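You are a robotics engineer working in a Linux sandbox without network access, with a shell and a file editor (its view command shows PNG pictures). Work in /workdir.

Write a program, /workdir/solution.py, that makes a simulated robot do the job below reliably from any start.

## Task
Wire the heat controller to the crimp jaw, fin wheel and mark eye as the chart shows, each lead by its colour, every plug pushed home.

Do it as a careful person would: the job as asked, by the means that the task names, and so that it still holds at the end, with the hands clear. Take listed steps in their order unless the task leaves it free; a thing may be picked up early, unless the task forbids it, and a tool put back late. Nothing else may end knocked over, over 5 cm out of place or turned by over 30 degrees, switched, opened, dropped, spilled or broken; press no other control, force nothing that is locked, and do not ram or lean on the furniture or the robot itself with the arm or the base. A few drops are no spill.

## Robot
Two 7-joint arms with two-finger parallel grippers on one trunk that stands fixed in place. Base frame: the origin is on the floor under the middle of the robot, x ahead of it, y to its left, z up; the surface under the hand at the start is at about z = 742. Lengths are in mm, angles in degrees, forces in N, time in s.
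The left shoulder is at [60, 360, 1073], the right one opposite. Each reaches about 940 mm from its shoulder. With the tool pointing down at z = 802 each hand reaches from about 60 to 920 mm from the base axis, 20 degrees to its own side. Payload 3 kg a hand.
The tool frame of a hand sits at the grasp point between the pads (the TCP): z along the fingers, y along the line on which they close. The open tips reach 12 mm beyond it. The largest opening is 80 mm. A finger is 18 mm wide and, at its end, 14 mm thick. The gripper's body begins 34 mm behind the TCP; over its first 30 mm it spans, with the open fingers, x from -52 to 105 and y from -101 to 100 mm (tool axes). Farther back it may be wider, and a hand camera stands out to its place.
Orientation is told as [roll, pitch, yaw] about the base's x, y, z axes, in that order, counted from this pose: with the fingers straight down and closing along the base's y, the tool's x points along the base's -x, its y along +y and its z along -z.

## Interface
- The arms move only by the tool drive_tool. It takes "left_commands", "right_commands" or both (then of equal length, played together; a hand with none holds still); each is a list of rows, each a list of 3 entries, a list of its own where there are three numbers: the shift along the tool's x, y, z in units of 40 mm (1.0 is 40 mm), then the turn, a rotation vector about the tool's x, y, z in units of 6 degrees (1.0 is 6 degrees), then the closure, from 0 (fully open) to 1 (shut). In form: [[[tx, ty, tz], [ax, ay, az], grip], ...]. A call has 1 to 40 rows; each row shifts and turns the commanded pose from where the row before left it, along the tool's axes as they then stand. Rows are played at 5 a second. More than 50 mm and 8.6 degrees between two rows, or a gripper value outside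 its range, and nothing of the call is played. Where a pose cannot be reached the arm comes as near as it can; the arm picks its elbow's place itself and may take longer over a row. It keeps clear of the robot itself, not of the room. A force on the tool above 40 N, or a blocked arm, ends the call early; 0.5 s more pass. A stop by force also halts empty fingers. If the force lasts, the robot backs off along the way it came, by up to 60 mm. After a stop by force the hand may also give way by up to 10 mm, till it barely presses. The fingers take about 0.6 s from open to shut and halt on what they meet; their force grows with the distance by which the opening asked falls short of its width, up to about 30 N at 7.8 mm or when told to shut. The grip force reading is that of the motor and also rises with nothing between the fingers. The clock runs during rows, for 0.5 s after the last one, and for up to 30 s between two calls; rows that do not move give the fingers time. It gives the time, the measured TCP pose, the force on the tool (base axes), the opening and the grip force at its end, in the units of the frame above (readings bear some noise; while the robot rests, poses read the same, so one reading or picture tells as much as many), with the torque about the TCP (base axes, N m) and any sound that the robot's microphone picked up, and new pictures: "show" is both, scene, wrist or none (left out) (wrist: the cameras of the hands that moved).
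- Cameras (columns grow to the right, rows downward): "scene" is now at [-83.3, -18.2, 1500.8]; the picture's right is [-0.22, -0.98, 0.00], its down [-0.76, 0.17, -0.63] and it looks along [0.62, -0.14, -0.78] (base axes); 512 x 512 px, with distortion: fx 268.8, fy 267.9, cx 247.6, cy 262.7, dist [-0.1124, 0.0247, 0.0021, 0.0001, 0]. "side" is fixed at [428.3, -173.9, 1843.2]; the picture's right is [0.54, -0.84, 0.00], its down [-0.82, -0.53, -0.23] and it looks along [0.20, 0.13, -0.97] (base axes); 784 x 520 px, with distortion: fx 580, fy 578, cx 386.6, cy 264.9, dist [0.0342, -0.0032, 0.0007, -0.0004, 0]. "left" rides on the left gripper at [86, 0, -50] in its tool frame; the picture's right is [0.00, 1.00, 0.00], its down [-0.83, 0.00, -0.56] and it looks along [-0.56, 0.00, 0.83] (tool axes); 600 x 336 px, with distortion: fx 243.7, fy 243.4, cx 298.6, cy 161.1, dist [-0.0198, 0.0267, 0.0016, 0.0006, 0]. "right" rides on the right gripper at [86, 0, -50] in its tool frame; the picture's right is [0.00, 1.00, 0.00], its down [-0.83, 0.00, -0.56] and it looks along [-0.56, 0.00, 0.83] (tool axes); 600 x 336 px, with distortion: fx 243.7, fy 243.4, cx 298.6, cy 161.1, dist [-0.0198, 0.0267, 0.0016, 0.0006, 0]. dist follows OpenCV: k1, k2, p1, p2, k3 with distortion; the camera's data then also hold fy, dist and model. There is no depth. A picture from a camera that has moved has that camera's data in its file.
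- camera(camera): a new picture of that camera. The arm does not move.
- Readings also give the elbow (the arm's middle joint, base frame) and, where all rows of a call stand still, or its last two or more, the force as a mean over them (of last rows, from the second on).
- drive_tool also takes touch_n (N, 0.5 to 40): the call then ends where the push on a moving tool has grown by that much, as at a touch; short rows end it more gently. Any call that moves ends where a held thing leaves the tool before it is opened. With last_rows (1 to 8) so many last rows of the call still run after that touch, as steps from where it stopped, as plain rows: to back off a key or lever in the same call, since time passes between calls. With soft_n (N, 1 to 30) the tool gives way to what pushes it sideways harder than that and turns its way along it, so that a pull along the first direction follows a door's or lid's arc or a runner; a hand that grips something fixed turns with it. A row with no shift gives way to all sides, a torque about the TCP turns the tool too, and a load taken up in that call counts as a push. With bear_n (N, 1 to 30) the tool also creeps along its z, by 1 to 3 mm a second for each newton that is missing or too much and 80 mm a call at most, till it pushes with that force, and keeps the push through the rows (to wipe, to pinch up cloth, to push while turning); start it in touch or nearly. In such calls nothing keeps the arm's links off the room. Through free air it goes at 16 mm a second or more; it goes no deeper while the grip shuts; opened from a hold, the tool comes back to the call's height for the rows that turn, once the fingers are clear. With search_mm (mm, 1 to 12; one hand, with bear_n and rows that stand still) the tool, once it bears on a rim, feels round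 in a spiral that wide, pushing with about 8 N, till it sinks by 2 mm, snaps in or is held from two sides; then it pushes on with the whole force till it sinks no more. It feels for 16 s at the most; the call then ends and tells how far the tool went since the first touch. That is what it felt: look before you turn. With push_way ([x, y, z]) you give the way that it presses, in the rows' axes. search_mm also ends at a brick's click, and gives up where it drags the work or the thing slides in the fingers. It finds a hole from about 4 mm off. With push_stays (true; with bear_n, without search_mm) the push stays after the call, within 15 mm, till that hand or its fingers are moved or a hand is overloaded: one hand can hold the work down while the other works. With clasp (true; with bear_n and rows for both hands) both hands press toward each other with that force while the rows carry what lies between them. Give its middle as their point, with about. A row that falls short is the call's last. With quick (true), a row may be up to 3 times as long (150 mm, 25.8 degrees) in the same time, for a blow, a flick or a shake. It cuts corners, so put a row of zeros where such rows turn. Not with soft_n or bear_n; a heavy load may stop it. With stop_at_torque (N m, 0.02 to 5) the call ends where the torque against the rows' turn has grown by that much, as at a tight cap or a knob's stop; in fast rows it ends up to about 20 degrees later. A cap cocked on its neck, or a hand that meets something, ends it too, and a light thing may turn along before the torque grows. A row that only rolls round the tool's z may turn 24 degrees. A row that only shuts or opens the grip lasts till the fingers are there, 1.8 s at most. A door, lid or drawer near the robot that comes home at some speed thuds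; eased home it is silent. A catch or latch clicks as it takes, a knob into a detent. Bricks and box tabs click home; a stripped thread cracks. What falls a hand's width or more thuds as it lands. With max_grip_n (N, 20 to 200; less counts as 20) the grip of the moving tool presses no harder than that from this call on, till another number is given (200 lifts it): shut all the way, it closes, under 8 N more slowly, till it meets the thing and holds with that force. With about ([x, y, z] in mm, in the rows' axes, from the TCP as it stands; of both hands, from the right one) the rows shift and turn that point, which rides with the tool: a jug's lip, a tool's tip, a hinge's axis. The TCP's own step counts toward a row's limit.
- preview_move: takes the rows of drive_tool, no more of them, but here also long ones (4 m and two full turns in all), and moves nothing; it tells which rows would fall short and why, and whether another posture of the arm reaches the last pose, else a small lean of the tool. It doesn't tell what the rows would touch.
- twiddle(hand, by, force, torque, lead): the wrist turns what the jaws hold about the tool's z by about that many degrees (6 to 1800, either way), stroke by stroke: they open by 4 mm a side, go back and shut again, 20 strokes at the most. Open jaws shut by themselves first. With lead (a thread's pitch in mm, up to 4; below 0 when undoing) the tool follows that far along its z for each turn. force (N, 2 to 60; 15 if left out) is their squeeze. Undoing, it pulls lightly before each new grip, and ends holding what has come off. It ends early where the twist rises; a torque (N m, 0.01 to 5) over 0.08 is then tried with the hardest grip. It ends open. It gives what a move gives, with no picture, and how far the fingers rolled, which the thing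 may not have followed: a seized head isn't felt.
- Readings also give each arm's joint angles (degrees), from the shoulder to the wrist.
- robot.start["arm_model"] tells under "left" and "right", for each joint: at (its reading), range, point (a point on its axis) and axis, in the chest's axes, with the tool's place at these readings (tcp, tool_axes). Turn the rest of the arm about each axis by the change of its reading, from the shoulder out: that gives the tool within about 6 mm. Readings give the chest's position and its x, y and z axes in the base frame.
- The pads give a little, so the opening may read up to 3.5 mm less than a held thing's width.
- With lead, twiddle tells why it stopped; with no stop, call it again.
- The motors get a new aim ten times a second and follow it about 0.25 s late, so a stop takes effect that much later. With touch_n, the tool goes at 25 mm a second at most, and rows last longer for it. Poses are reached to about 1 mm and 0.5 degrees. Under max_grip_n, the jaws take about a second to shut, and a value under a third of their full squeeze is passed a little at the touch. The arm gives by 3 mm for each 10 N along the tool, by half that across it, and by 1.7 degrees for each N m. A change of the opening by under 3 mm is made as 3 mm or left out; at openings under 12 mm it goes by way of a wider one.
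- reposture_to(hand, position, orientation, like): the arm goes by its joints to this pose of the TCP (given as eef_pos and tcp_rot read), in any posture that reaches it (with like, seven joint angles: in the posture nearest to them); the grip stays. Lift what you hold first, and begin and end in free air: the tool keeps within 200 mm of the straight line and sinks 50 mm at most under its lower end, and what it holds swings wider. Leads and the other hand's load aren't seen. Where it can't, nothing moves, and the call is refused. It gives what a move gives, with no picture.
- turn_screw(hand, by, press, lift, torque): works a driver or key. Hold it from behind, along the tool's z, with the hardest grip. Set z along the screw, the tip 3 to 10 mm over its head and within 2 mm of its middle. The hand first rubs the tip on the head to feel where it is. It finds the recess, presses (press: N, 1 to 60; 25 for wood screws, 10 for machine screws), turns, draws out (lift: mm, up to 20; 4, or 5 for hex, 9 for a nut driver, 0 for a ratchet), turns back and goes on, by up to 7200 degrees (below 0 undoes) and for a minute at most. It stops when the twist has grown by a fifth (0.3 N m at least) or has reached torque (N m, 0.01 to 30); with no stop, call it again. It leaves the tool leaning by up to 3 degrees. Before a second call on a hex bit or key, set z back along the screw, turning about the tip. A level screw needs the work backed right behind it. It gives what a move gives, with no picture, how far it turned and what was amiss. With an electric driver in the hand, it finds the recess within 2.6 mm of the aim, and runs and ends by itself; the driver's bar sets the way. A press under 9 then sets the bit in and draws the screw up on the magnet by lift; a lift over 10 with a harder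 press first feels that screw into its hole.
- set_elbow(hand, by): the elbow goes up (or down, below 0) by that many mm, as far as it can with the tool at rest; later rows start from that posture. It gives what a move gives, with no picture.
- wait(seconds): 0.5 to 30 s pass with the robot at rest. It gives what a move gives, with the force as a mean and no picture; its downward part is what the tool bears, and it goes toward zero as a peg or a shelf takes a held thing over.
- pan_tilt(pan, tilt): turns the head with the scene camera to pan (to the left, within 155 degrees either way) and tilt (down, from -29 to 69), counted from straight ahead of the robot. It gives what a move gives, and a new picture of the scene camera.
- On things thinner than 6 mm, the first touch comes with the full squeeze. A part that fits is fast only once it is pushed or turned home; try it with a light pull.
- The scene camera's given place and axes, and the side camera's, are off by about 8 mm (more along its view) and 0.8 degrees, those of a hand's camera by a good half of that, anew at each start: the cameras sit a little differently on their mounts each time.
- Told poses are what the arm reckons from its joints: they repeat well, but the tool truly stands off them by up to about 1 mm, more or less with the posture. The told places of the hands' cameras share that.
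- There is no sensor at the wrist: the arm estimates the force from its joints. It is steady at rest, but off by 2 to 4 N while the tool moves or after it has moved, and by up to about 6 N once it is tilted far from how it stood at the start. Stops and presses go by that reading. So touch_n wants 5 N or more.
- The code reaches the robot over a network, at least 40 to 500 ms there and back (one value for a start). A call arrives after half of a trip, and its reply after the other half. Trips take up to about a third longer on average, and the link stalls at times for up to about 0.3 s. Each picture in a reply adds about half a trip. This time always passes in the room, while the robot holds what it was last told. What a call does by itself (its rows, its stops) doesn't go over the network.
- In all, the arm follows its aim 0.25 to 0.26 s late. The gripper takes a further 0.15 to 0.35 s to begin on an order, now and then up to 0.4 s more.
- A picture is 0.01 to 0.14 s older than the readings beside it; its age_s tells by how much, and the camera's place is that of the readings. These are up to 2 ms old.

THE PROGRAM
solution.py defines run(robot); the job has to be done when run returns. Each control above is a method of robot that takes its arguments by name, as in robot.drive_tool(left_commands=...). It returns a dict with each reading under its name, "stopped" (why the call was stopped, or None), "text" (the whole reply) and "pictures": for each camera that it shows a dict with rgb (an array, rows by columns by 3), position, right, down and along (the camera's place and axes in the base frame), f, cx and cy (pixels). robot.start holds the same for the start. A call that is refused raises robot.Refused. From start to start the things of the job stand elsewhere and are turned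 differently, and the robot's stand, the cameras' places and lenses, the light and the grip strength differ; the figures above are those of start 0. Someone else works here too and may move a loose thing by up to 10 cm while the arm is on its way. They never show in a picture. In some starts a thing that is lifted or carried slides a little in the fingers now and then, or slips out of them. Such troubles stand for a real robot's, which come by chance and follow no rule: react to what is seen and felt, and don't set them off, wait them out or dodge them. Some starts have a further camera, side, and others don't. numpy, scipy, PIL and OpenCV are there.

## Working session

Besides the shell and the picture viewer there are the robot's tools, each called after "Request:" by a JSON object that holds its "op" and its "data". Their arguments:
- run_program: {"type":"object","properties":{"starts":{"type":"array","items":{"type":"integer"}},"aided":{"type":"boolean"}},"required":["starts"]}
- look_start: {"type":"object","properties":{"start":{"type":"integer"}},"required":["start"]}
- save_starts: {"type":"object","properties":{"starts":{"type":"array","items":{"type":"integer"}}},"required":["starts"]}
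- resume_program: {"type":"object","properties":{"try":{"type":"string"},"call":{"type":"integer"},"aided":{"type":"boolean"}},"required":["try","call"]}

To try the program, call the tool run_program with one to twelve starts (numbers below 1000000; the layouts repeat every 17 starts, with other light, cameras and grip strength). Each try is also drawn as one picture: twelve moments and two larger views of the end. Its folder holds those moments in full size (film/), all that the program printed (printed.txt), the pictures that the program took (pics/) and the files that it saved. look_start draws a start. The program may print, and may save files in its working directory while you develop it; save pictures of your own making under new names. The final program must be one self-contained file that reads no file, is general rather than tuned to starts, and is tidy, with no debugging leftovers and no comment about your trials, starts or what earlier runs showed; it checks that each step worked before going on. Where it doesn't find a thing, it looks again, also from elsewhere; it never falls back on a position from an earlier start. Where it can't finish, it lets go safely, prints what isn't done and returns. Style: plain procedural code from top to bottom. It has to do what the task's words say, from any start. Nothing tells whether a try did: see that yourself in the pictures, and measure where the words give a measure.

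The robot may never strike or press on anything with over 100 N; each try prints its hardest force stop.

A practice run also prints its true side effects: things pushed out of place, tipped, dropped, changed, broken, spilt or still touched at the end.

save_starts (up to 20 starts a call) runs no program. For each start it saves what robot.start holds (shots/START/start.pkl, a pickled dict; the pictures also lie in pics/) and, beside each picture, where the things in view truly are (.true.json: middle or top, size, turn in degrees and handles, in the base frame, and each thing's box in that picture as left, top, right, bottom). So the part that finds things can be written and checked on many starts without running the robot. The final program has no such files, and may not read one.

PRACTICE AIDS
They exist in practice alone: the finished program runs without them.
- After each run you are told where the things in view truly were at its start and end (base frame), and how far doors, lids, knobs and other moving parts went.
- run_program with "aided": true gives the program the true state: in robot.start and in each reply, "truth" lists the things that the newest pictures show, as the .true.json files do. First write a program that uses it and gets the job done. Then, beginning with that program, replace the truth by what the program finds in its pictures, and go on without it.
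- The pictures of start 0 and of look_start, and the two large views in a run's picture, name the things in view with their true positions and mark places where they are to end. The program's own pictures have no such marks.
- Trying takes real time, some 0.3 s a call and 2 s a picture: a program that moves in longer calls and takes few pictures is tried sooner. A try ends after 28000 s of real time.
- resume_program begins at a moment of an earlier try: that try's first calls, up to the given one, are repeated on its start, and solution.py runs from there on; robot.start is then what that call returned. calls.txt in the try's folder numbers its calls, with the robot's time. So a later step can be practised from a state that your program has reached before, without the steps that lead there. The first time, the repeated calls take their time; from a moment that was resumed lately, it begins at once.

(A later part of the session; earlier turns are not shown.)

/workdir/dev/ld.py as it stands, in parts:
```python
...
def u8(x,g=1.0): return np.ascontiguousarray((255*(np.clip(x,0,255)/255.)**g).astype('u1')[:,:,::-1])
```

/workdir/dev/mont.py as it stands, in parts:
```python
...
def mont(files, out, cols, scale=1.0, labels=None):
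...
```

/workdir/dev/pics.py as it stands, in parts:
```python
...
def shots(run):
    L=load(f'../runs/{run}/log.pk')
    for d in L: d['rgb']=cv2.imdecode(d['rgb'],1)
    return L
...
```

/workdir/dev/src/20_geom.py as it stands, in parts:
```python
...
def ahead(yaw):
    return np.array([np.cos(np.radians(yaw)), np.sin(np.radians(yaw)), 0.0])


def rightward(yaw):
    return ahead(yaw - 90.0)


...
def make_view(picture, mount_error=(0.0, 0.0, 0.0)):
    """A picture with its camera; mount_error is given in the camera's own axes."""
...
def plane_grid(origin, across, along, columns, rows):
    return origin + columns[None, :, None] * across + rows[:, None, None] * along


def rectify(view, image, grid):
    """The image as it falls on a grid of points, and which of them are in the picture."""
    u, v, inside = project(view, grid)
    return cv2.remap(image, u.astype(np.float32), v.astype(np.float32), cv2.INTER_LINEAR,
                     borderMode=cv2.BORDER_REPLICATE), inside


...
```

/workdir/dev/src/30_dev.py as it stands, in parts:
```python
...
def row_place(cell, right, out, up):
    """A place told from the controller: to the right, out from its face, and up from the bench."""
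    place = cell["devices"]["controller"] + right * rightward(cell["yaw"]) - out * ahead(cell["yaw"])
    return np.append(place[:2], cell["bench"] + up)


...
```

```bash
cd /workdir/dev; cat src/30_dev.py src/35_leads.py
```

```text
# ---------------------------------------------------------------- the devices

SOCKET_HEIGHT = 45.0
BENCH_NOMINAL = 742.0

# Faces are told from the middle of their row of sockets: to the right and up. A patch is
# (left, right, bottom, top, brightness); a solid is (half width, front, back, top), counted back from the face.
DEVICES = {
    "controller": {
        "sockets": {"1": -90.0, "2": -45.0, "3": 0.0, "4": 45.0, "5": 90.0},
        "face": (121.0, -34.0, 82.0), "paint": (0.75, 0.74, 0.68),
        "patches": [(-95, -25, 42, 72, 0.05), (25, 95, 42, 72, 0.05)]
                   + [(u - 12, u + 12, 13.5, 29.5, 0.85) for u in range(-90, 91, 45)]
                   + [(u - 3, u + 3, 16.5, 26.5, 0.45) for u in range(-90, 91, 45)],
        "solids": [(126.0, 0.0, 110.0, 105.0)]},
    "crimp jaw": {
        "sockets": {"heat": -26.0, "probe": 26.0},
        "face": (62.0, -33.0, 53.0), "paint": (0.14, 0.24, 0.32),
        "patches": [(-60, 60, 33, 50, 0.85), (-48.5, -3.5, 14, 28, 0.85), (3.5, 48.5, 14, 28, 0.85),
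                    (-43, 43, 36.5, 46.5, 0.5), (-42.5, -9.5, 17, 25, 0.5), (8, 44, 17.5, 24.5, 0.5)],
        "solids": [(64.0, 0.0, 80.0, 56.0), (60.0, 18.0, 65.0, 92.0)]},
    "fin wheel": {
        "sockets": {"heat": -26.0, "probe": 26.0},
        "face": (58.0, -33.0, 53.0), "paint": (0.07, 0.22, 0.08),
        "patches": [(-56.5, 56.5, 33, 50, 0.85), (-48.5, -3.5, 14, 28, 0.85), (3.5, 48.5, 14, 28, 0.85),
                    (-43, 43, 36.5, 46.5, 0.5), (-42.5, -9.5, 17, 25, 0.5), (8, 44, 17.5, 24.5, 0.5)],
        "solids": [(61.0, 0.0, 80.0, 56.0), (54.0, 10.0, 65.0, 85.0)]},
    "mark eye": {
        "sockets": {"signal": 0.0},
        "face": (29.0, -33.0, 53.0), "paint": (0.06, 0.06, 0.07),
        "patches": [(-26.5, 26.5, 33, 50, 0.85), (-22.5, 22.5, 14, 28, 0.85),
                    (-22, 22, 38.5, 44.5, 0.5), (-19, 19, 17.5, 24.5, 0.5)],
        "solids": [(32.0, 0.0, 80.0, 56.0), (16.0, 15.0, 70.0, 92.0)]},
}


def draw_face(name, step):
    """How a device's face looks, at step mm a pixel, with its columns' and rows' places."""
    device = DEVICES[name]
    half, bottom, top = device["face"]
    columns = step * np.arange(-int(half / step), int(half / step) + 1)
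    rows = step * np.arange(int(top / step), int(bottom / step) - 1, -1)
    fine = (np.arange(4) - 1.5) / 4 * step
    u, v = np.meshgrid((columns[:, None] + fine).ravel(), (rows[:, None] - fine).ravel())
    face = np.empty(u.shape + (3,), np.float32)
    face[:] = device["paint"]
    for left, right, low, high, brightness in device["patches"]:
        face[(u > left) & (u < right) & (v > low) & (v < high)] = brightness
    for offset in device["sockets"].values():
        radius = np.hypot(u - offset, v)
        face[(radius > 7.5) & (radius < 10.0)] = 0.3
        face[radius < 4.6] = 0.02
    return cv2.resize(face, (len(columns), len(rows)), interpolation=cv2.INTER_AREA), columns, rows


def tint(rgb):
    grey = np.mean(rgb, axis=-1, keepdims=True)
    return (rgb - grey) / (grey + 0.05)


def search_device(name, views, planes, reach):
    """Where a device's face shows best, by pattern and paint, in upright planes given as (point, yaw)."""
    step = 3.0
    face, face_columns, face_rows = draw_face(name, step)
    pattern = blur(np.sqrt(face).mean(axis=2), 0.7)
    columns = np.arange(-reach, reach, step)
    rows = np.arange(face_rows[0] + 24.0, face_rows[-1] - 25.0, -step)
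    images = [np.sqrt(blur(view["rgb"], 0.7) / 255.0) for view in views]
    best = {"score": -9.0}
    for point, yaw in planes:
        grid = plane_grid(point, rightward(yaw), UP, columns, rows)
        strips = [rectify(view, image, grid) for view, image in zip(views, images)]
        seen = sum(inside.astype(np.float32) for _, inside in strips)
        merged = sum(strip * inside[..., None] for strip, inside in strips) / np.maximum(seen, 1.0)[..., None]
        scores = cv2.matchTemplate(merged.mean(axis=2), pattern, cv2.TM_CCOEFF_NORMED)
        paint = tint(cv2.blur(merged, (19, 5)))[len(face_rows) - 5:, len(face_columns) // 2:]
        paint = paint[:scores.shape[0], :scores.shape[1]]
        scores -= 0.6 * np.linalg.norm(paint - tint(np.sqrt(DEVICES[name]["paint"])), axis=2)
        scores -= cv2.matchTemplate((seen == 0).astype(np.float32), np.ones_like(pattern), cv2.TM_CCORR)
        row, column = np.unravel_index(np.argmax(scores), scores.shape)
        if scores[row, column] > best["score"]:
            best = {"score": float(scores[row, column]), "yaw": yaw,
                    "place": grid[row, column] - face_columns[0] * rightward(yaw) - face_rows[0] * UP}
    return best


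def search_controller(views):
    level = (BENCH_NOMINAL + SOCKET_HEIGHT) * UP
    planes = [(distance * ahead(yaw) + level, yaw)
              for yaw in np.arange(-36.0, 37.0, 9.0) for distance in np.arange(560.0, 1000.0, 9.0)]
    return search_device("controller", views, planes, 750.0)


def search_beside(name, controller, views):
    """Looks for a device in the row that the controller stands in."""
    planes = [(controller["place"] + depth * ahead(controller["yaw"]), controller["yaw"])
              for depth in np.arange(-48.0, 49.0, 6.0)]
    return search_device(name, views, planes, 560.0)


def fit_device(name, guess, views):
    """Refines a device's place and yaw till its drawn face matches every view that shows it whole."""
    step = 1.0
    face, columns, rows = draw_face(name, step)
    values = np.append(guess["place"], guess["yaw"])

    def grid_at(values):
        return plane_grid(values[:3], rightward(values[3]), UP, columns, rows)

    def standard(patch):
        return ((patch - patch.mean()) / (patch.std() + 1e-6)).ravel()

    def misfit(values, sigma):
        grid = grid_at(values)
        pattern = standard(blur(np.sqrt(face).mean(axis=2), sigma + 0.5))
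        return np.concatenate([standard(blur(sample(view, image, grid), sigma)) - pattern
                               for view, image in zip(views, images)])

    views = [view for view in views if project(view, grid_at(values))[2].mean() > 0.98]
    if len(views) < 2:
        return None
    images = [np.sqrt(view["rgb"]).mean(axis=2) for view in views]
    for sigma in (3.0, 1.0):
        fit = least_squares(misfit, values, args=(sigma,), loss="soft_l1", f_scale=0.5, max_nfev=25)
        values = fit.x
    return {"place": values[:3], "yaw": float(values[3]), "score": float(1 - np.mean(fit.fun ** 2) / 2)}


def socket_place(cell, socket):
    name, label = socket
    return cell["devices"][name] + DEVICES[name]["sockets"][label] * rightward(cell["yaw"])


def row_place(cell, right, out, up):
    """A place told from the controller: to the right, out from its face, and up from the bench."""
    place = cell["devices"]["controller"] + right * rightward(cell["yaw"]) - out * ahead(cell["yaw"])
    return np.append(place[:2], cell["bench"] + up)


def row_measures(cell, points):
    """The inverse of row_place."""
    along, across = along_and_across(points, cell["devices"]["controller"], cell["yaw"])
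    return np.stack([across, -along, points[..., 2] - cell["bench"]], axis=-1)


def device_boxes(cell):
    """The devices' solids as their lowest and highest row measures."""
    boxes = []
    for name, place in cell["devices"].items():
        right, out, _ = row_measures(cell, place)
        for half, front, back, top in DEVICES[name]["solids"]:
            boxes.append([[right - half, out - back, 0.0], [right + half, out - front, SOCKET_HEIGHT + top]])
    return np.array(boxes)


def find_socket(cell, view, socket, guess):
    """Where a socket is, by its ring and label in a close picture, or None."""
    step, yaw = 0.5, cell["yaw"]
    face, columns, rows = draw_face(socket[0], step)
    columns = columns - DEVICES[socket[0]]["sockets"][socket[1]]
    pattern = np.sqrt(face).mean(axis=2)[(rows > -14) & (rows < 31)][:, np.abs(columns) < 25]
    rows, columns = rows[(rows > -14) & (rows < 31)], columns[np.abs(columns) < 25]
    pattern, image = blur(pattern, 1.5), np.sqrt(view["rgb"]).mean(axis=2)
    wide = np.arange(columns[0] - 12.0, columns[-1] + 12.1, step)
    best = (0.6, None)
    for depth in np.arange(-12.0, 12.1, 0.5):
        origin = guess + depth * ahead(yaw)
        strip = blur(rectify(view, image, plane_grid(origin, rightward(yaw), UP, wide, rows))[0], 1.0)
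        scores = cv2.matchTemplate(strip, pattern, cv2.TM_CCOEFF_NORMED)[0]
        if scores.max() > best[0]:
            best = (scores.max(), origin + (wide[np.argmax(scores)] - columns[0]) * rightward(yaw))
    return best[1]


# ---------------------------------------------------------------- the leads in a picture

PLUG_RADIUS = 7.0
PLUG_TIP = 28.0
SEATED_DEPTH = 18.0
GRID_STEP = 1.5

# The lowest, usual and highest hue of each lead.
HUES = {"green": (100.0, 128.0, 160.0), "red": (-22.0, 0.5, 8.5), "yellow": (30.0, 42.5, 65.0),
        "blue": (-160.0, -133.0, -108.0), "orange": (8.5, 16.5, 30.0)}

# Zones of a plug, along and across it from its middle: (rear, front, inner, outer, radius, weight).
# The lead's colour is expected where the weight is above 0, and not where it is below.
PLUG_ZONES = ((-15.0, 6.5, 0.0, 3.0, 7.0, 0.3), (-15.0, 6.5, 4.0, 6.5, 7.0, 0.7),
              (-27.0, -17.0, 0.0, 2.6, 3.5, 0.3), (-38.0, -28.0, 0.0, 1.5, 2.2, 0.15),
              (7.5, 19.0, 0.0, 3.0, 6.5, -0.6), (7.5, 19.0, 4.0, 6.0, 6.5, -0.3),
              (-15.0, 6.5, 7.5, 11.0, 0.0, -0.4), (-27.0, -17.5, 5.5, 9.0, 0.0, -0.3))
PLUG_SURE = 0.95


def colour_measures(rgb, white):
    """Each pixel's hue and chroma, and from 0 to 1 how surely it is coloured."""
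    red, green, blue = np.moveaxis(rgb * (white.mean() / white).astype(np.float32), -1, 0)
    a, b = red - (green + blue) / 2, (green - blue) * 0.866
    chroma = np.hypot(a, b)
    saturation = chroma / (np.maximum(np.maximum(red, green), blue) + 4.0)
    return np.degrees(np.arctan2(b, a)), chroma, ramp(saturation, 0.3, 0.5) * ramp(chroma, 6.0, 16.0)


def learn_colours(views, controller):
    """The bare bench's colour as one camera shows it, and how far that camera shifts the warm hues."""
    grid = plane_grid(controller["place"] - SOCKET_HEIGHT * UP, rightward(controller["yaw"]), ahead(controller["yaw"]),
                      np.arange(-400.0, 480.0, 1.5), np.arange(-280.0, -15.0, 1.5))
    strips = [rectify(view, blur(view["rgb"], 0.6), grid) for view in views]
    pixels = np.concatenate([strip[inside] for strip, inside in strips])
    white = np.median(pixels, axis=0)
    hue, chroma, _ = colour_measures(pixels, white)
    hue, shifts = hue[chroma > white.mean()], np.arange(-7.0, 7.1, 0.5)
    support = sum(np.sqrt(np.exp(-((hue[:, None] - shifts - HUES[colour][1]) / 4.0) ** 2).sum(axis=0) + 10.0)
                  for colour in ("red", "orange", "yellow"))
    return white, float(shifts[np.argmax(support - 0.01 * np.abs(shifts))])


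def lead_masks(view, white, shift, slack=0.0):
    """For each colour, the share of each pixel that such a lead covers."""
    hue, chroma, coloured = colour_measures(blur(view["rgb"], 0.5), white)
    masks = {}
    for colour, (low, _, high) in HUES.items():
        own = coloured * ramp(np.minimum(hue - shift - low, high - hue + shift) + slack, -2.0, 2.0)
        peak = cv2.dilate(chroma * own, np.ones((5, 5)))
        masks[colour] = own * ramp(chroma / (peak + 1.0), 0.25, 0.65)
    return masks


def plug_pattern(spacing):
    """Points of the plug's zones, as (along, across, toward the camera), with their weights."""
    points, weights = [], []
    for rear, front, inner, outer, radius, weight in PLUG_ZONES:
        across = np.linspace(inner, outer, int((outer - inner) / spacing) + 2)
        along, across = np.meshgrid(np.linspace(rear, front, int((front - rear) / spacing) + 2),
                                    np.union1d(across, -across))
        rise = np.sqrt(np.maximum(radius ** 2 - across ** 2, 0.0))
        points.append(np.stack([along, across, rise], axis=-1).reshape(-1, 3))
        weights.append(np.full(along.size, weight / along.size))
    return np.concatenate(points), np.concatenate(weights)


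def plug_likeness(view, mask, places, yaws, pattern):
    """How well a level plug at each of these places and yaws explains the mask; 1.45 at best."""
    axis = np.stack([np.cos(np.radians(yaws)), np.sin(np.radians(yaws)), np.zeros(len(yaws))], axis=1)
    side = np.cross(view["place"] - places, axis)
    side /= np.linalg.norm(side, axis=1, keepdims=True)
    frames = np.stack([axis, side, np.cross(axis, side)], axis=1)
    return sample(view, mask, places[:, None] + pattern[0] @ frames) @ pattern[1]


def fit_plug(view, mask, guess):
    """The plug that fits the mask best within some millimetres of a place."""
    span = np.arange(-6.0, 6.1, 2.0)
    x, y, yaws = (values.ravel() for values in np.meshgrid(span, span, np.arange(-180.0, 180.0, 15.0)))
    places = guess + np.stack([x, y, np.zeros(len(x))], axis=1)
    best = np.argmax(plug_likeness(view, mask, places, yaws, plug_pattern(4.0)))
    pattern, start = plug_pattern(1.5), np.append(places[best, :2], yaws[best])
    fit = minimize(lambda v: -plug_likeness(view, mask, np.array([[v[0], v[1], guess[2]]]), v[2:], pattern)[0], start,
                   method="Nelder-Mead", options={"initial_simplex": start + np.vstack([np.zeros(3), np.diag([1.5, 1.5, 7])]),
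                                                  "xatol": 0.1, "fatol": 0.002})
    return {"place": np.append(fit.x[:2], guess[2]), "yaw": wrap(fit.x[2]), "score": -fit.fun}


def find_plugs(view, mask, level, grid):
    """The plugs of one colour; level is its mask as it falls on the grid."""
    thick, found = blur(level, 4.0 / GRID_STEP), []
    for _ in range(8):
        row, column = np.unravel_index(np.argmax(thick), thick.shape)
        if thick[row, column] < 0.62:
            break
        cv2.circle(thick, (int(column), int(row)), int(17.0 / GRID_STEP), 0.0, -1)
        found.append(fit_plug(view, mask, grid[row, column]))
    plugs = []
    for plug in sorted(found, key=lambda plug: -plug["score"]):
        whole = project(view, plug["place"] + np.outer([-30.0, 20.0], ahead(plug["yaw"])))[2].all()
        if whole and plug["score"] > PLUG_SURE and not any(overlap(plug, other) for other in plugs):
            plugs.append(plug)
    return plugs


def overlap(plug, other, margin=0.0):
    along, across = along_and_across(plug["place"], other["place"], other["yaw"])
    return -34.0 - margin < along < 20.0 + margin and abs(across) < 9.0 + margin


def blot_box(cell, view, image, box):
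    """Blacks out a box, given in row measures, in a picture."""
    corners = np.array([row_place(cell, right, out, up) for right in np.linspace(*box[:, 0], 5)
                        for out in box[:, 1] for up in np.linspace(*box[:, 2], 5)])
    u, v, _ = project(view, corners[(corners - view["place"]) @ view["axes"][2] > 15.0])
    if len(u) > 2:
        cv2.fillConvexPoly(image, cv2.convexHull(np.stack([u, v], axis=1).round().astype(np.int32)), 0.0)


def seated_box(cell, socket):
    right, out, _ = row_measures(cell, socket_place(cell, socket))
    return np.array([[right - 9.0, out, SOCKET_HEIGHT - 8.0], [right + 9.0, out + 46.0, SOCKET_HEIGHT + 8.0]])


def read_bench(cell, hand):
    """What a hand's camera shows of the leads: their masks, the places they cover, and the loose plugs."""
    view = view_of(cell, hand)
    grid = plane_grid(row_place(cell, 0.0, 0.0, PLUG_RADIUS), rightward(cell["yaw"]), -ahead(cell["yaw"]),
                      np.arange(-640.0, 680.0, GRID_STEP), np.arange(-70.0, 390.0, GRID_STEP))
    u, v, inside = project(view, grid)
    bench = np.ones_like(view["log"])
    for box in device_boxes(cell):
        blot_box(cell, view, bench, box + [[-5.0], [5.0]])
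    sight = {"view": view, "masks": {}, "covered": {}, "plugs": []}
    for colour, mask in lead_masks(view, *cell["colours"][hand]).items():
        loose = sight["masks"][colour] = mask * bench
        loose = loose.copy()
        for socket in cell["seated"].keys() & set(CHART[colour]):
            blot_box(cell, view, loose, seated_box(cell, socket) + [[-4.0], [4.0]])
        level = cv2.remap(loose, u.astype(np.float32), v.astype(np.float32), cv2.INTER_LINEAR) * inside
        sight["covered"][colour] = grid[level > 0.5]
        sight["plugs"] += [dict(plug, colour=colour, view=view) for plug in find_plugs(view, loose, level, grid)]
    return sight


def merge_sights(sights):
    """Several sights as one; a plug that shows in more than one is taken from the steepest."""
    plugs = []
    for plug in sorted((plug for sight in sights for plug in sight["plugs"]),
                       key=lambda plug: np.linalg.norm(plug["place"] - plug["view"]["place"])):
        if not any(other["colour"] == plug["colour"] and other["view"] is not plug["view"] and overlap(plug, other, 6.0)
                   for other in plugs):
            plugs.append(plug)
    cameras = cKDTree([sight["view"]["place"][:2] for sight in sights])
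    covered = {colour: np.concatenate([sight["covered"][colour][cameras.query(sight["covered"][colour][:, :2])[1] == index]
                                       for index, sight in enumerate(sights)]) for colour in COLOURS}
    return {"plugs": plugs, "covered": covered}


def trace_cable(sight, plug):
    """Places on the cable behind a plug: each with the yaw toward the plug and its distance along the lead."""
    covered = cKDTree(sight["covered"][plug["colour"]])
    place, yaw, lost, trace = plug["place"] - 26.0 * ahead(plug["yaw"]), plug["yaw"], 0, []
    bends = np.arange(-35.0, 36.0, 5.0)
    for distance in np.arange(34.0, 170.0, 8.0):
        ways = np.array([ahead(yaw + bend) for bend in bends])
        near, far = (covered.query_ball_point(place - reach * ways, 3.0, return_length=True) for reach in (8.0, 15.0))
        best = np.argmax(near + 0.5 * far - 0.03 * np.abs(bends))
        place, yaw = place - 8.0 * ways[best], yaw + bends[best]
        lost = 0 if near[best] >= 4 else lost + 1
        if lost > 2:
            break
        if not lost:
            trace.append({"place": place, "yaw": yaw, "distance": distance})
    return trace
```

```bash
cd /workdir/dev; cat dbg.py sm.py pics.py ld.py build.sh; ls /workdir/runs | tail -15; ls /workdir/runs/008_start0 | head -20
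```

```text
import pickle, time, functools
_T = open('trace.txt', 'w'); _S = {'n': 0, 'depth': 0, 'cell': None, 'truth': None, 'short': []}
def _f(x):
    if isinstance(x, np.ndarray): return str(np.round(x, 1).tolist()) if x.size < 8 else 'arr'
    if isinstance(x, (float, np.floating)): return f'{x:.2f}'
    if isinstance(x, dict):
        if 'robot' in x: return ''
        if 'covered' in x: return 'sight(' + ' '.join(_f(p) for p in x['plugs']) + ')'
        if 'rgb' in x: return 'view'
        if 'colour' in x: return f"{x['colour'][0]}<{x['place'][0]:.0f},{x['place'][1]:.0f},{x['yaw']:.0f};{x['score']:.2f}>"
        return '{' + ','.join(f'{k}:{_f(v)}' for k, v in x.items()) + '}'
    if isinstance(x, (list, tuple)): return '[' + ','.join(_f(v) for v in x) + ']'
    return str(x)
def _log(*a): print('  ' * _S['depth'], *a, file=_T, flush=True)
def _wrap(name, args=True, short=False):
    f = globals()[name]
    @functools.wraps(f)
    def g(*a, **k):
        _log('>', name, ' '.join(_f(x) for x in a if not (isinstance(x, dict) and 'covered' in x)) if args else ''); _S['depth'] += 1; t = time.process_time()
        try: r = f(*a, **k)
        finally: _S['depth'] -= 1
        _log('<', name, _f(r), f'cpu{time.process_time()-t:.1f}')
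        if short: _S['short'].append(f"{name[:2]}:{[x for x in a if isinstance(x, dict) and 'colour' in x][0]['colour'][0]}{a[1][0].upper()}{'+' if r else '-'}")
        return r
    globals()[name] = g
class _Robot:
    def __init__(s, r): s.r = r; s.start = r.start; s.Refused = r.Refused
    def __getattr__(s, name):
        def call(**k):
            _S['n'] += 1
            try: r = getattr(s.r, name)(**k)
            except s.r.Refused as e: _log('#', _S['n'], name, 'REFUSED', str(e)[:200]); raise
            if name == 'preview_move': _log('#', _S['n'], 'preview', r['text'][:260].replace('\n', '|')); return r
            hs = [h for h in HANDS if h + '_commands' in k or k.get('hand') == h]
            extra = [l[:230] for l in r['text'].split('\n') if not l.startswith(('left_', 'right_', 'right joints', 'left joints', 'chest', 'head ', 'time_s'))]
            _log('#', _S['n'], name[:5], r.get('time_s'), *[f"{h[0]} {np.round(pose_of(told_frame(r, h), 0), 1).tolist()} F{r[h+'_contact_force']} o{r[h+'_opening']} J{np.round(r[h+'_joint angles']).astype(int).tolist()}".replace(', ', ',') for h in hs], *extra)
            for cam, p in (r.get('pictures') or {}).items():
                c = _S['cell'] or {}
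                d = dict(p); d['rgb'] = cv2.imencode('.png', np.asarray(p['rgb']))[1]
                d.update(state={k: v for k, v in r.items() if k not in ('pictures', 'truth')}, cam=cam, n=_S['n'], truth=r.get('truth'), cell={k: v for k, v in c.items() if k not in ('robot', 'reply')})
                pickle.dump(d, open('log.pk', 'ab'))
            if r.get('truth') and len(hs) == 1 and _S['cell'] and _S['cell']['closure'][hs[0]] == 1.0:
                place, axes = told_frame(r, hs[0]); yaw = pose_of((place, axes), 0)[3]
                near = [t for t in r['truth'] if 'plug' in t['name'] and np.linalg.norm(t['centre'] - place) < 30]
                for t in near: _log('  true in hand', t['name'], _f(np.array([*along_and_across(np.array(t['centre']), place, yaw), t['centre'][2] - place[2]])), 'yaw', round(wrap(t['yaw'] + 90 - yaw)), 'tilt', t.get('tilt'))
            return r
        return call
_note = note_reply
def note_reply(cell, reply):
    _S['cell'] = cell; _note(cell, reply)
for _n in ('find_devices', 'take_posture', 'choose_plug', 'look_closely', 'take', 'lower_fingers', 'held_tip', 'find_socket', 'push_home', 'insert', 'lay_down', 'free_spot', 'merge_sights'): _wrap(_n, args=_n not in ('merge_sights',))
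for _n in ('plug_in', 'shift_plug'): _wrap(_n, short=True)
_run = run
def run(robot):
    try: _run(_Robot(robot))
    finally:
        c = _S['cell']; _log(_f({k: c.get(k) for k in ('devices', 'yaw', 'bench', 'felt', 'mount', 'colours')}))
        print(len(c['seated']), 'seated;', ' '.join(_S['short']))
import sys,re,glob
# compact summary of anything unusual in traces
for f in sorted(glob.glob(f'/workdir/runs/{sys.argv[1]}*/trace.txt')):
    print('==',f.split('/')[-2])
    for i,l in enumerate(open(f)):
        l=l.strip(); 
        m=re.match(r'# (\d+) (\w+)',l)
        if 'REFUSED' in l or 'fall short' in l or 'out of reach' in l: print(i+1,re.sub(r'\(1 is at the shoulder\)|J\[.*?\]|F\[.*?\]|another posture.*','',l)[:170])
        elif m and 'stopped' in l and 'changed by as much' not in l: print(i+1,re.sub(r'J\[.*?\]','',l)[:220])
        elif 'heard' in l and 'heard: snap' not in l: print(i+1,l[:60],l[l.index('heard'):])
        elif re.match(r'< (take None|lower_fingers False|held_tip None|find_socket None|push_home False|insert False|take_posture False|find_devices False|choose_plug \[None)',l): print(i+1,l[:60])
        elif l.startswith('< take ') and not 12.5<float(l.split()[2])<14.2: print(i+1,l[:20])
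        elif l.startswith('< held_tip') and not 32<float(l.split()[2])<37: print(i+1,l[:20])
        elif l.startswith('< look_closely') and 'None]' in l: print(i+1,'look_closely None')
import sys
from ld import *
def shots(run):
    L=load(f'../runs/{run}/log.pk')
    for d in L: d['rgb']=cv2.imdecode(d['rgb'],1)
    return L
if __name__=='__main__':
    L=shots(sys.argv[1]); want=sys.argv[2:]
    S=[d for d in L if str(d['n']) in want or f"{d['n']}{d['cam'][0]}" in want]
    mont([u8(d['rgb'],0.8) for d in S],'m1.png',3 if len(S)!=4 and len(S)>2 else 2,labels=[f"{d['n']}{d['cam'][0]}" for d in S])
import glob,pickle,numpy as np,cv2,json,time
from mont import mont
np.set_printoptions(linewidth=200,suppress=True,precision=2)
for f in sorted(glob.glob('/workdir/dev/src/*.py')): exec(compile(open(f).read(),f,'exec'))
def reply_of(d):
    r=dict(d['state']); r['pictures']={d['cam']:d}; return r
def load(path):
    out=[]; f=open(path,'rb')
    while True:
        try: out.append(pickle.load(f))
        except EOFError: return out
def u8(x,g=1.0): return np.ascontiguousarray((255*(np.clip(x,0,255)/255.)**g).astype('u1')[:,:,::-1])
#!/bin/sh
cd /workdir/dev; if [ "$1" = clean ]; then cat src/*.py > ../solution.py; else cat src/*.py dbg.py > ../solution.py; fi; python -m py_compile ../solution.py && wc -l ../solution.py
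006_start16
006_start17
006_start22
006_start30
006_start45
007_start2
007_start6
008_start0
008_start1
008_start11
008_start12
008_start13
008_start3
008_start5
008_start7
calls.txt
film
film.png
log.pk
pics
printed.txt
solution.py
trace.txt
```

```bash
cd /workdir/dev; python sm.py 008_start0 | head -70; cat ../runs/008_start0/printed.txt | head
```

```text
== 008_start0
130 < take None cpu0.2
262 < take 3.30 cpu0.2
306 < push_home False cpu0.0
311 < insert False cpu0.3
341 < take 3.30 cpu0.2
362 < take None cpu0.1
388 < take 3.50 cpu0.2
417 < take 14.30 cpu0.2
434 < push_home False cpu0.0
439 < insert False cpu0.3
469 < take 3.30 cpu0.2
489 # 201 preview left hand would fall short: row 6, 7, 8, 9, 10, 11, 12, 13, 14, 15 (row 6: joint 7 at its end ; short by 14.0 mm and 24.0 degrees; 
490 # 202 preview left hand would fall short: row 5, 6, 7, 8, 9, 10, 11, 12, 13, 14, 15 (row 5: joint 2, 7 at its end ; short by 4.0 mm and 6.0 degrees; 
491 # 203 preview left hand would fall short: row 5, 6, 7, 8, 9, 10, 11, 12, 13, 14, 15 (row 5: joint 2, 7 at its end ; short by 4.0 mm and 6.0 degrees; 
492 # 204 preview left hand would fall short: row 5, 6, 7, 8, 9, 10, 11, 12, 13, 14, 15 (row 5: joint 2, 7 at its end ; short by 5.0 mm and 7.0 degrees; 
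499 < lower_fingers False cpu0.0
500 < take None cpu0.2
511 # 213 drive 465.2 r [608.7,-409.3,934.2,-4.6,29.8]  o80.1  right hand out of reach, approached as far as the arm can: row 2 (row 2: joint 1, 3, 7 at its end ; short by 10
516 # 214 preview right hand would fall short: row 2, 3, 4, 5, 6, 7, 8, 9 (row 2: joint 1, 3, 7 at its end ; short by 110.0 mm and 14.0 degrees; 
527 < take 3.30 cpu0.2
544 # 229 preview right hand would fall short: row 2, 3, 4, 5, 6, 7 (row 2: joint 1, 6 at its end ; short by 17.0 mm and 4.0 degrees; 
558 < take 3.30 cpu0.3
566 # 241 drive 532.8 l [576.8,302.9,990.1,9.6,21.9]  o80.1  r [583.4,-305.3,949.2,-4.7,20.6]  o80.1  right hand out of reach, approached as far as the arm can: row 5 (row 5:
578 # 247 preview right hand would fall short: row 2, 3, 4, 5, 6, 7, 8, 9 (row 2: joint 1, 6 at its end ; short by 58.0 mm and 13.0 degrees; 
582 # 248 preview right hand would fall short: row 7, 8, 9 (row 7: joint 1, 6 at its end ; short by 19.0 mm and 4.0 degrees; 
583 # 249 preview right hand would fall short: row 7, 8, 9 (row 7: joint 1, 6 at its end ; short by 21.0 mm and 4.0 degrees; 
584 # 250 preview right hand would fall short: row 2, 3, 4, 5, 6, 7, 8, 9, 10, 11, 12, 13, 14, 15 (row 2: joint 1, 6 at its end ; short by 9.0 mm and 22.0 degrees; 
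615 # 264 preview right hand would fall short: row 2, 3, 4, 5, 6, 7, 8 (row 2: joint 3, 6 at its end ; short by 10.0 mm and 4.0 degrees; 
640 # 275 drive 617.7 l [571.9,335.8,993.5,11.5,22.1]  o80.1  r [589.7,-164.7,907.9,-3.3,21.2]  o80.1  right hand out of reach, approached as far as the arm can: row 4 (row 4
642 # 277 drive 622.1 r [590.0,-165.0,907.3,-3.3,21.4]  o80.1  right hand out of reach, approached as far as the arm can: row 2 (row 2: joint 5, 6 at its end ; short by 25.0 
721 < take 3.30 cpu0.2
742 < take None cpu0.1
758 # 324 preview left hand would fall short: row 6, 7, 8, 9, 10, 11, 12, 13, 14, 15 (row 6: joint 7 at its end ; short by 15.0 mm and 25.0 degrees; 
759 # 325 preview left hand would fall short: row 5, 6, 7, 8, 9, 10, 11, 12, 13, 14, 15 (row 5: joint 2, 7 at its end ; short by 4.0 mm and 6.0 degrees; 
760 # 326 preview left hand would fall short: row 5, 6, 7, 8, 9, 10, 11, 12, 13, 14, 15 (row 5: joint 2, 7 at its end ; short by 5.0 mm and 7.0 degrees; 
761 # 327 preview left hand would fall short: row 5, 6, 7, 8, 9, 10, 11, 12, 13, 14, 15 (row 5: joint 2, 7 at its end ; short by 5.0 mm and 7.0 degrees; 
772 < take 3.30 cpu0.2
845 # 363 preview right hand would fall short: row 6, 7, 8, 9, 10, 11, 12, 13, 14, 15 (row 6: joint 2, 7 at its end ; short by 9.0 mm and 14.0 degrees; 
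846 # 364 preview right hand would fall short: row 6, 7, 8, 9, 10, 11, 12, 13, 14, 15 (row 6: joint 7 at its end ; short by 3.0 mm and 5.0 degrees; 
857 < take 3.30 cpu0.1
865 # 376 drive 837.0 l [562.9,395.3,1003.1,14.7,22.0] F[0.0,-1.8,1.0] o80.1  r [564.1,-45.5,866.6,152.6,17.8] F[17.5,8.4,-11.2] o22.2  stops so far: 1, the hardest at 62 N stopped in row 4 (right hand): the force on the too
866 # 377 drive 841.2 l [620.1,81.5,960.5,-2.6,21.9]  o78.1  left hand out of reach, approached as far as the arm can: row 13 (row 13: the arm would meet the other arm; short
868 # 378 reposture_to REFUSED it found no way there; nothing moved
869 # 379 reposture_to REFUSED it found no way there; nothing moved
870 < take_posture False cpu0.0
871 # 380 drive 843.2 r [568.3,-51.3,869.9,150.7,18.7] F[15.5,7.3,-5.9] o23.1  stops so far: 2, the hardest at 62 N stopped in row 3 (right hand): the force on the tool passed its limit at 49 N (the readings are from after t
888 < take None cpu0.1
905 < take None cpu0.1
921 # 399 preview left hand would fall short: row 10, 11, 12, 13, 14, 15 (row 10: joint 7 at its end ; short by 11.0 mm and 9.0 degrees; no clear posture reaches the last pos
933 < take 14.30 cpu0.2
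934 # 406 drive 904.3 l [554.1,-120.7,780.2,88.5,20.0] F[0.0,-0.1,0.6] o0.0  stops so far: 2, the hardest at 62 N stopped in row 4 (left hand): the held thing left the tool; the commanded pose is now the measured one
Not done: the red lead is not plugged into controller 2.
Not done: the yellow lead is not plugged into controller 3.
Not done: the orange lead is not plugged into controller 5.
Not done: the orange lead is not plugged into fin wheel heat.
6 seated; pl:gL+ pl:gR+ pl:oR- pl:bR+ pl:bR+ sh:rL+ pl:rL- sh:oR+ pl:oR- sh:rR+ pl:rL- sh:oR+ sh:rL- sh:yR+ sh:yR+ sh:yR+ sh:yR- pl:yR+ sh:oR+ pl:oR- sh:rL+ pl:rL+ sh:rR- pl:oR- pl:oR- sh:yL-
```

View /workdir/runs/008_start0/film.png

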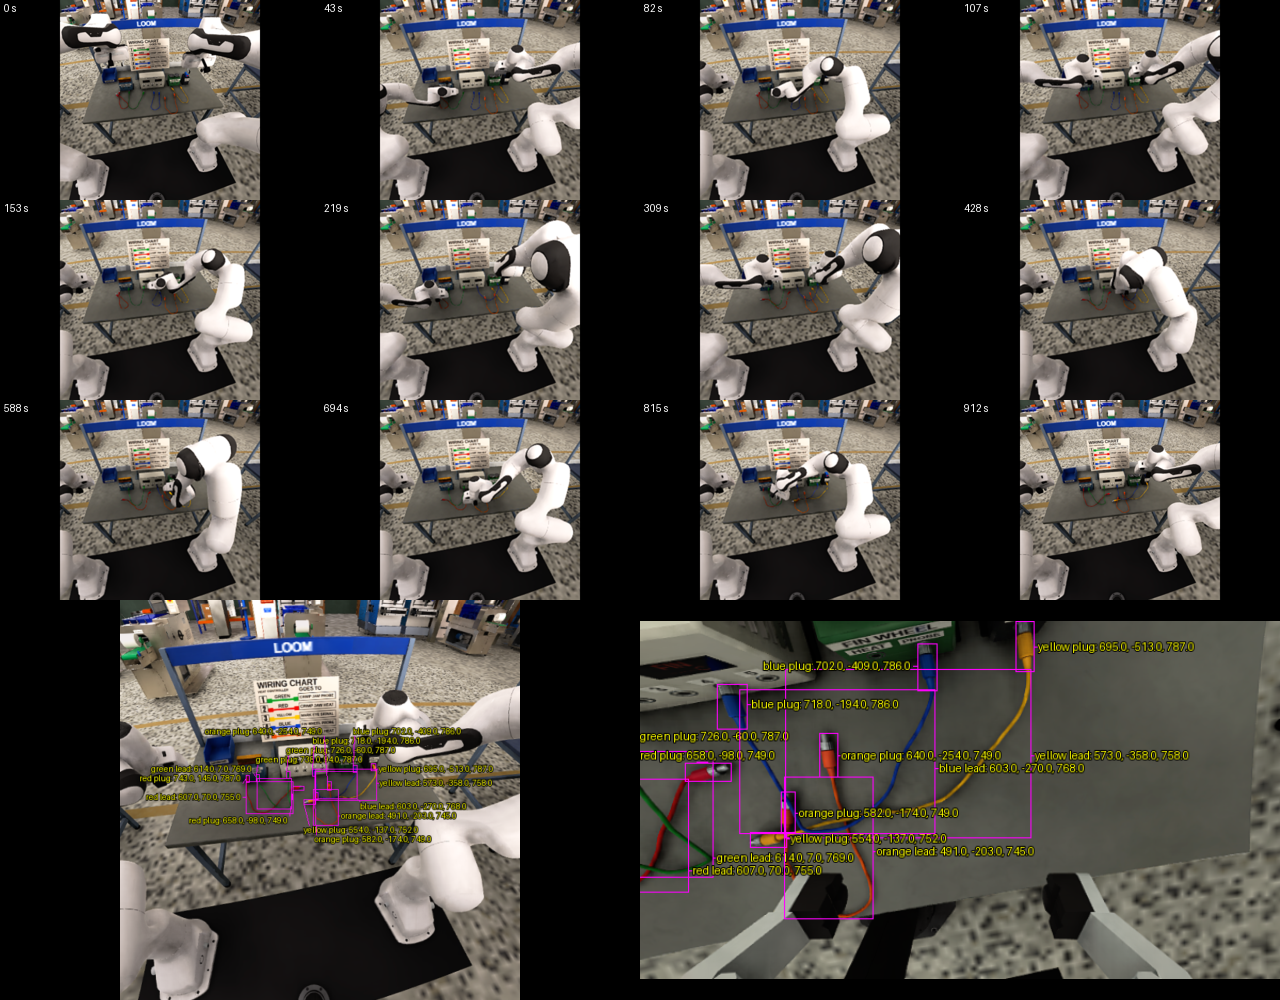

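```bash
cd /workdir/dev; sed -n '110,135p;280,312p' ../runs/008_start0/trace.txt | sed 's/J\[[^]]*\]//g; s/stops so far.*//' | cut -c1-230
```

```text
     < push_home True cpu0.0
     # 46 drive 99.2 r [720.5,-59.3,795.1,-4.8,44.9] F[-4.3,-1.7,2.3] o13.6 
       true in hand green plug [6.5, 0.2, -8.1] yaw 1 tilt 89
   < insert True cpu0.2
   # 47 drive 100.8 r [720.6,-59.4,795.2,-4.8,45.0] F[1.7,-1.5,2.6] o25.7 
   # 48 drive 102.4 r [707.8,-59.5,836.4,-4.8,45.0] F[1.6,-1.2,1.1] o25.7 
 < plug_in True cpu0.4
 # 49 drive 107.4 l [624.6,46.6,956.8,-4.0,21.9] F[0.5,0.3,1.3] o79.6  r [592.6,-362.0,957.4,-4.1,21.8] F[0.8,-0.3,0.0] o80.1 
 > merge_sights 
 < merge_sights sight(y<681,-351,12;1.30> o<597,-346,-13;1.28> y<682,-448,2;1.29> r<740,196,-12;1.26> o<568,-239,-14;1.22> r<712,218,29;1.13> b<646,-201,-14;1.30> b<665,-151,-10;1.31>) cpu0.0
 > choose_plug 
 < choose_plug [o<568,-239,-14;1.22>,[controller,5]] cpu0.0
 # 50 drive 111.5 l [558.9,399.1,1001.0,15.2,22.0] F[0.7,-1.8,2.4] o79.6 
 > look_closely  right o<568,-239,-14;1.22>
   # 51 drive 114.1 r [508.1,-232.6,856.8,-4.4,36.0] F[0.8,-1.3,2.8] o80.1 
 < look_closely [sight(b<646,-201,-14;1.34> b<667,-151,-8;1.33> o<569,-240,-14;1.32> o<596,-347,-15;1.24>),o<569,-240,-14;1.32>] cpu0.2
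 # 52 preview every row is in reach
 > plug_in  right o<569,-240,-14;1.32> [controller,5]
   > take  right o<569,-240,-14;1.32> [562.2, -238.1, 758.0, -13.7, 45.0] 21.00
     # 53 drive 118.1 r [562.3,-238.7,784.0,-13.5,44.8] F[1.6,-1.9,2.0] o20.9 
   < take None cpu0.2
   # 54 drive 119.5 r [562.3,-238.7,784.1,-13.5,44.8] F[1.5,-1.8,2.0] o20.9 
   # 55 drive 121.3 r [562.4,-237.9,836.4,-13.5,44.8] F[1.1,-1.8,1.4] o20.9 
 < plug_in False cpu0.2
 # 56 drive 125.1 l [624.1,47.6,956.8,-4.4,22.2] F[0.7,1.0,0.8] o79.6  r [592.8,-361.8,957.0,-4.4,22.2] F[1.5,-0.7,0.7] o79.6 
 > merge_sights 
 > plug_in  left r<732,193,-18;1.25> [controller,2]
   > take  left r<732,193,-18;1.25> [725.5, 195.4, 758.0, -18.0, 45.0] 21.00
     # 116 drive 245.5 l [725.6,195.0,783.8,-18.3,45.0] F[0.1,1.2,0.6] o20.7 
     # 117 drive 246.7 l [725.5,195.8,774.6,-17.8,45.0] F[1.3,0.5,1.8] o20.7 
     > lower_fingers  left [725.2, 195.9, 758.0, -17.4, 45.0] False
       # 118 drive 248.6 l [725.4,195.5,758.1,-17.8,45.0] F[1.0,1.1,2.6] o20.7 
     < lower_fingers True cpu0.0
     # 119 drive 250.2 l [725.5,195.7,758.3,-17.8,45.0] F[1.1,1.3,2.7] o14.1 
       true in hand red plug [6.7, -0.4, -9.3] yaw 0 tilt 90
     # 120 drive 251.1 l [725.5,195.7,758.3,-17.8,45.0] F[1.0,1.3,2.7] o14.1 
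       true in hand red plug [6.7, -0.4, -9.3] yaw 0 tilt 90
   < take 14.10 cpu0.1
   # 121 drive 256.9 l [666.7,-101.4,795.6,-4.6,45.0] F[1.7,-0.8,2.2] o14.1 
     true in hand red plug [6.3, 0.1, -8.6] yaw 0 tilt 90
   > insert  left red [controller,2] 796.30
     > held_tip  left view red
     < held_tip 34.00 cpu0.0
     > find_socket  view [controller,2] [741.7, -107.7, 787.3]
     < find_socket [739.7, -107.0, 787.3] cpu0.3
     # 122 drive 259.5 l [700.0,-103.2,796.0,-4.6,44.9] F[0.3,-0.7,1.0] o14.1 
       true in hand red plug [7.0, 0.2, -9.0] yaw 0 tilt 90
     > push_home  left [705.8, -105.1, 796.6, -4.5, 45.0]
       # 123 drive 261.1 l [706.2,-105.4,796.4,-4.7,45.0] F[-2.0,-0.4,1.3] o14.1 
         true in hand red plug [6.8, 0.0, -8.4] yaw 0 tilt 90
       # 124 drive 262.2 l [706.2,-105.5,796.5,-4.6,44.9] F[-8.8,2.4,2.1] o14.1 
         true in hand red plug [6.8, -0.0, -8.5] yaw 0 tilt 90
     < push_home False cpu0.0
     # 125 drive 263.2 l [706.1,-105.5,796.4,-4.6,45.0] F[-3.5,0.8,1.4] o14.1 
       true in hand red plug [6.9, -0.1, -8.4] yaw 0 tilt 90
     # 126 drive 265.7 l [667.0,-102.1,795.7,-4.6,45.0] F[0.4,-0.5,1.8] o14.1 
       true in hand red plug [6.1, 0.4, -8.7] yaw 0 tilt 90
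   < insert False cpu0.3
   > lay_down  left
```

```bash
cd /workdir/dev; for s in 1 3 5 7 11 12 13; do tail -1 ../runs/008_start$s/printed.txt; python sm.py 008_start$s/ | grep -v preview | grep -v '< take 3\.' | cut -c1-150; done 2>&1 | head -120
```

```text
9 seated; pl:gL+ pl:gR+ pl:rL+ pl:oR+ pl:oR+ pl:bR- pl:yR+ pl:yR- pl:bR+ sh:bR+ pl:bR+ sh:yR- sh:yL- sh:yR- pl:yR- sh:yL- sh:rL+ pl:rL+ sh:yR-
9 seated; pl:gR+ pl:rL+ pl:oR+ pl:oR+ pl:yR+ pl:yR+ sh:gR+ pl:gR+ sh:bR+ pl:bR+ sh:bR+ sh:bR+ pl:bR+
9 seated; pl:gL+ pl:gR+ sh:rL+ pl:rR+ pl:oR+ pl:oR+ pl:bR+ sh:yR+ sh:yR+ sh:yR+ sh:bR+ sh:bR+ pl:bR+ sh:rL+ pl:rR+ pl:yR+ pl:yR- sh:yR+ sh:yR- sh:yR- sh:yR- sh:yR- sh:yR- sh:yR- sh:yR- sh:yR-
7 seated; pl:gR+ pl:rL+ pl:oR+ pl:oR+ pl:bR+ pl:yR+ sh:yR+ sh:gL+ pl:gL+ sh:rL+ sh:bR- sh:rR- sh:bR+ sh:rL- sh:yR+ sh:rR- sh:bR- sh:rR- sh:bR- sh:rL- sh:bR- sh:rR- sh:bR-
8 seated; pl:gR- pl:rL+ pl:rR+ pl:oR+ pl:gR+ sh:oR+ pl:bR+ pl:bR+ pl:yR+ sh:gR- sh:oR+ pl:oR+ sh:yR+ sh:gL-
6 seated; pl:rL+ pl:rL+ pl:oR- pl:oR- pl:bL+ pl:yR+ pl:oR+ pl:yR- pl:oR+ sh:gL+ sh:bR- sh:gL+ sh:gR+ sh:bR- sh:yL- sh:bL- sh:yR- sh:bR- sh:yL- sh:bR- sh:yL- sh:bL- sh:gL+ sh:gL+ sh:gL+ sh:gL+
8 seated; pl:gR+ pl:gR- pl:rL+ pl:gR+ pl:bR+ pl:yR+ pl:yR+ sh:oR+ pl:oR- pl:oR+ pl:oR+ sh:bR+ pl:bR- sh:bR+ sh:bR+ sh:bR+ sh:bR+ sh:bR+ sh:bR+ sh:bR+
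```

```bash
cd /workdir/dev; cat > top.py <<'E'
import sys,re
from pics import *
def topdown(ds,step=2.0,rights=(-480,500),outs=(-40,360)):
    c=ds[0]['cell']
    grid=plane_grid(row_place(c,0,0,5),rightward(c['yaw']),-ahead(c['yaw']),np.arange(*rights,step),np.arange(*outs,step))
    out=np.zeros(grid.shape,np.float32); best=np.full(grid.shape[:2],1e9)
    for d in ds:
        v=make_view(d,c['mount'][d['cam']]); im,ins=rectify(v,v['rgb'],grid)
        im=im*(90/c['colours'][d['cam']][0]); dist=np.linalg.norm(grid-v['place'],axis=2)+1e6*~ins
        m=(dist<best)&ins; out[m]=im[m]; best=np.minimum(best,dist)
    return u8(out,0.8)
def surveys(run):
    L=shots(run); by={}
    for d in L: by.setdefault(d['n'],[]).append(d)
    return [ds for n,ds in by.items() if len(ds)==2 and ds[0]['cell'].get('colours')]
if __name__=='__main__':
    S=surveys(sys.argv[1]); idx=[int(a) for a in sys.argv[2:]] or range(min(len(S),18))
    mont([topdown(S[i]) for i in idx],'m1.png',3,labels=[f"{i}:#{S[i][0]['n']}" for i in idx]); print(len(S))
E
python top.py 008_start13
```

```text
26
```

View /workdir/dev/m1.png

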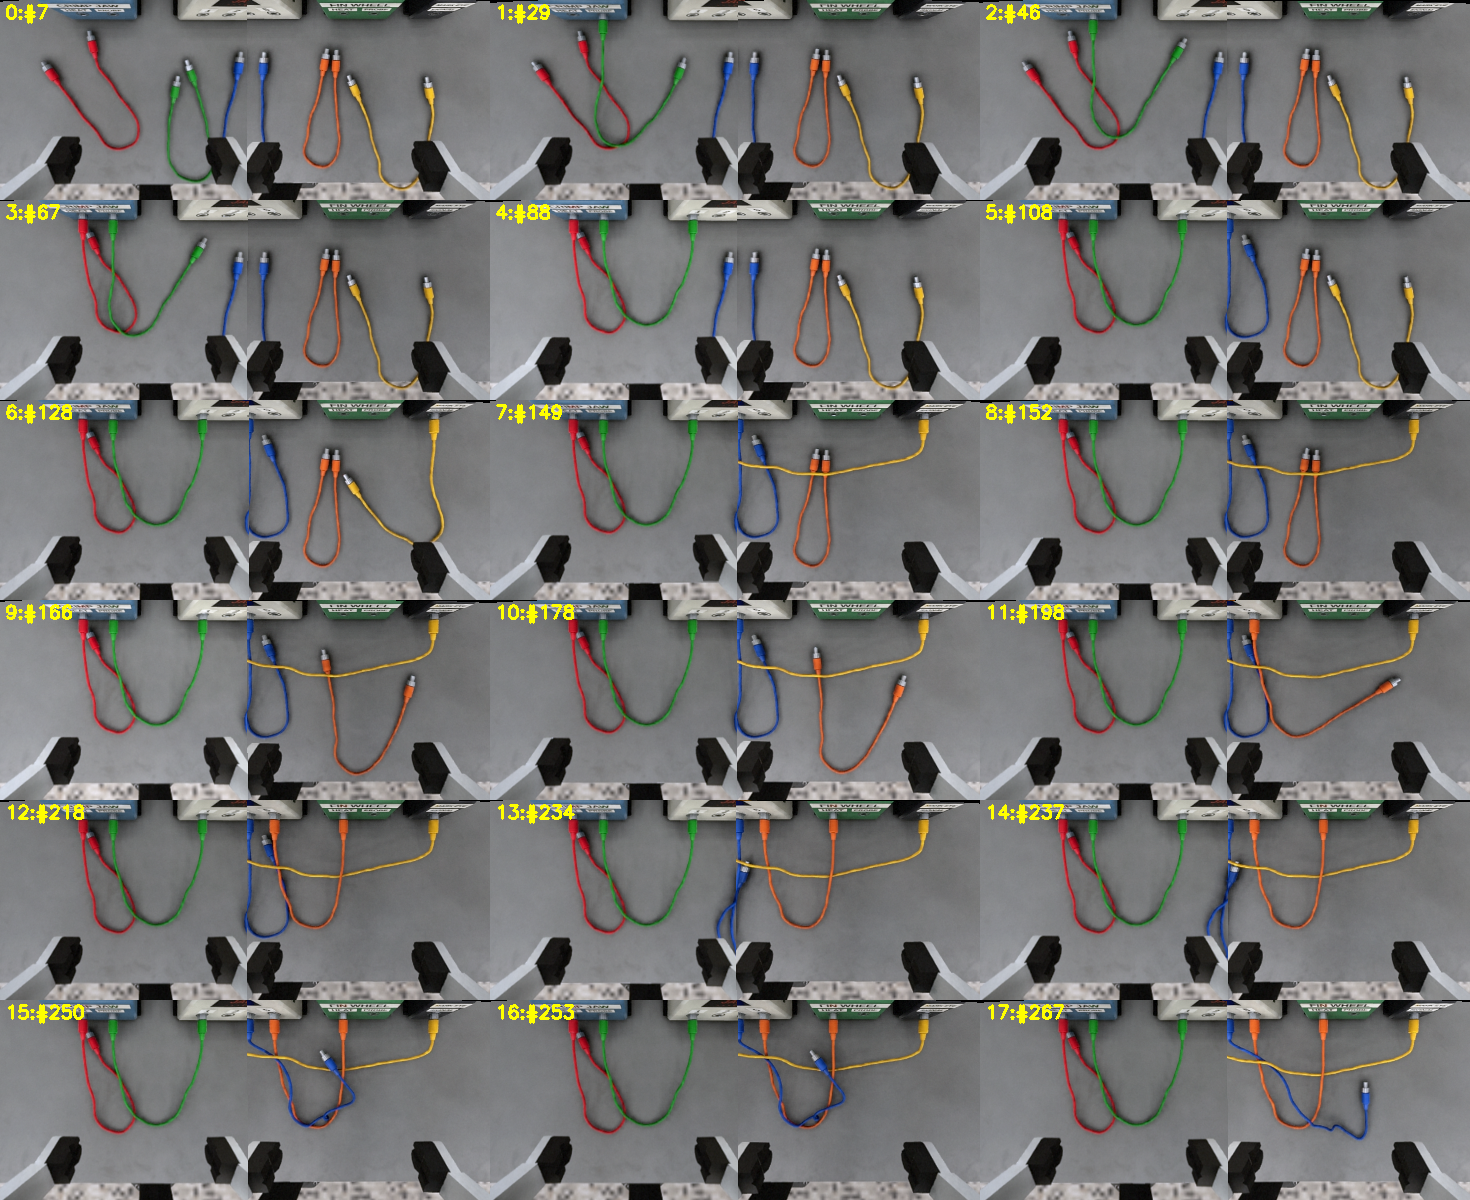

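```bash
cd /workdir/dev; python top.py 008_start12 0 1 2 3 4 5 6 7 8 9 10 11 12 13 22 23 24 25
```

```text
27
```

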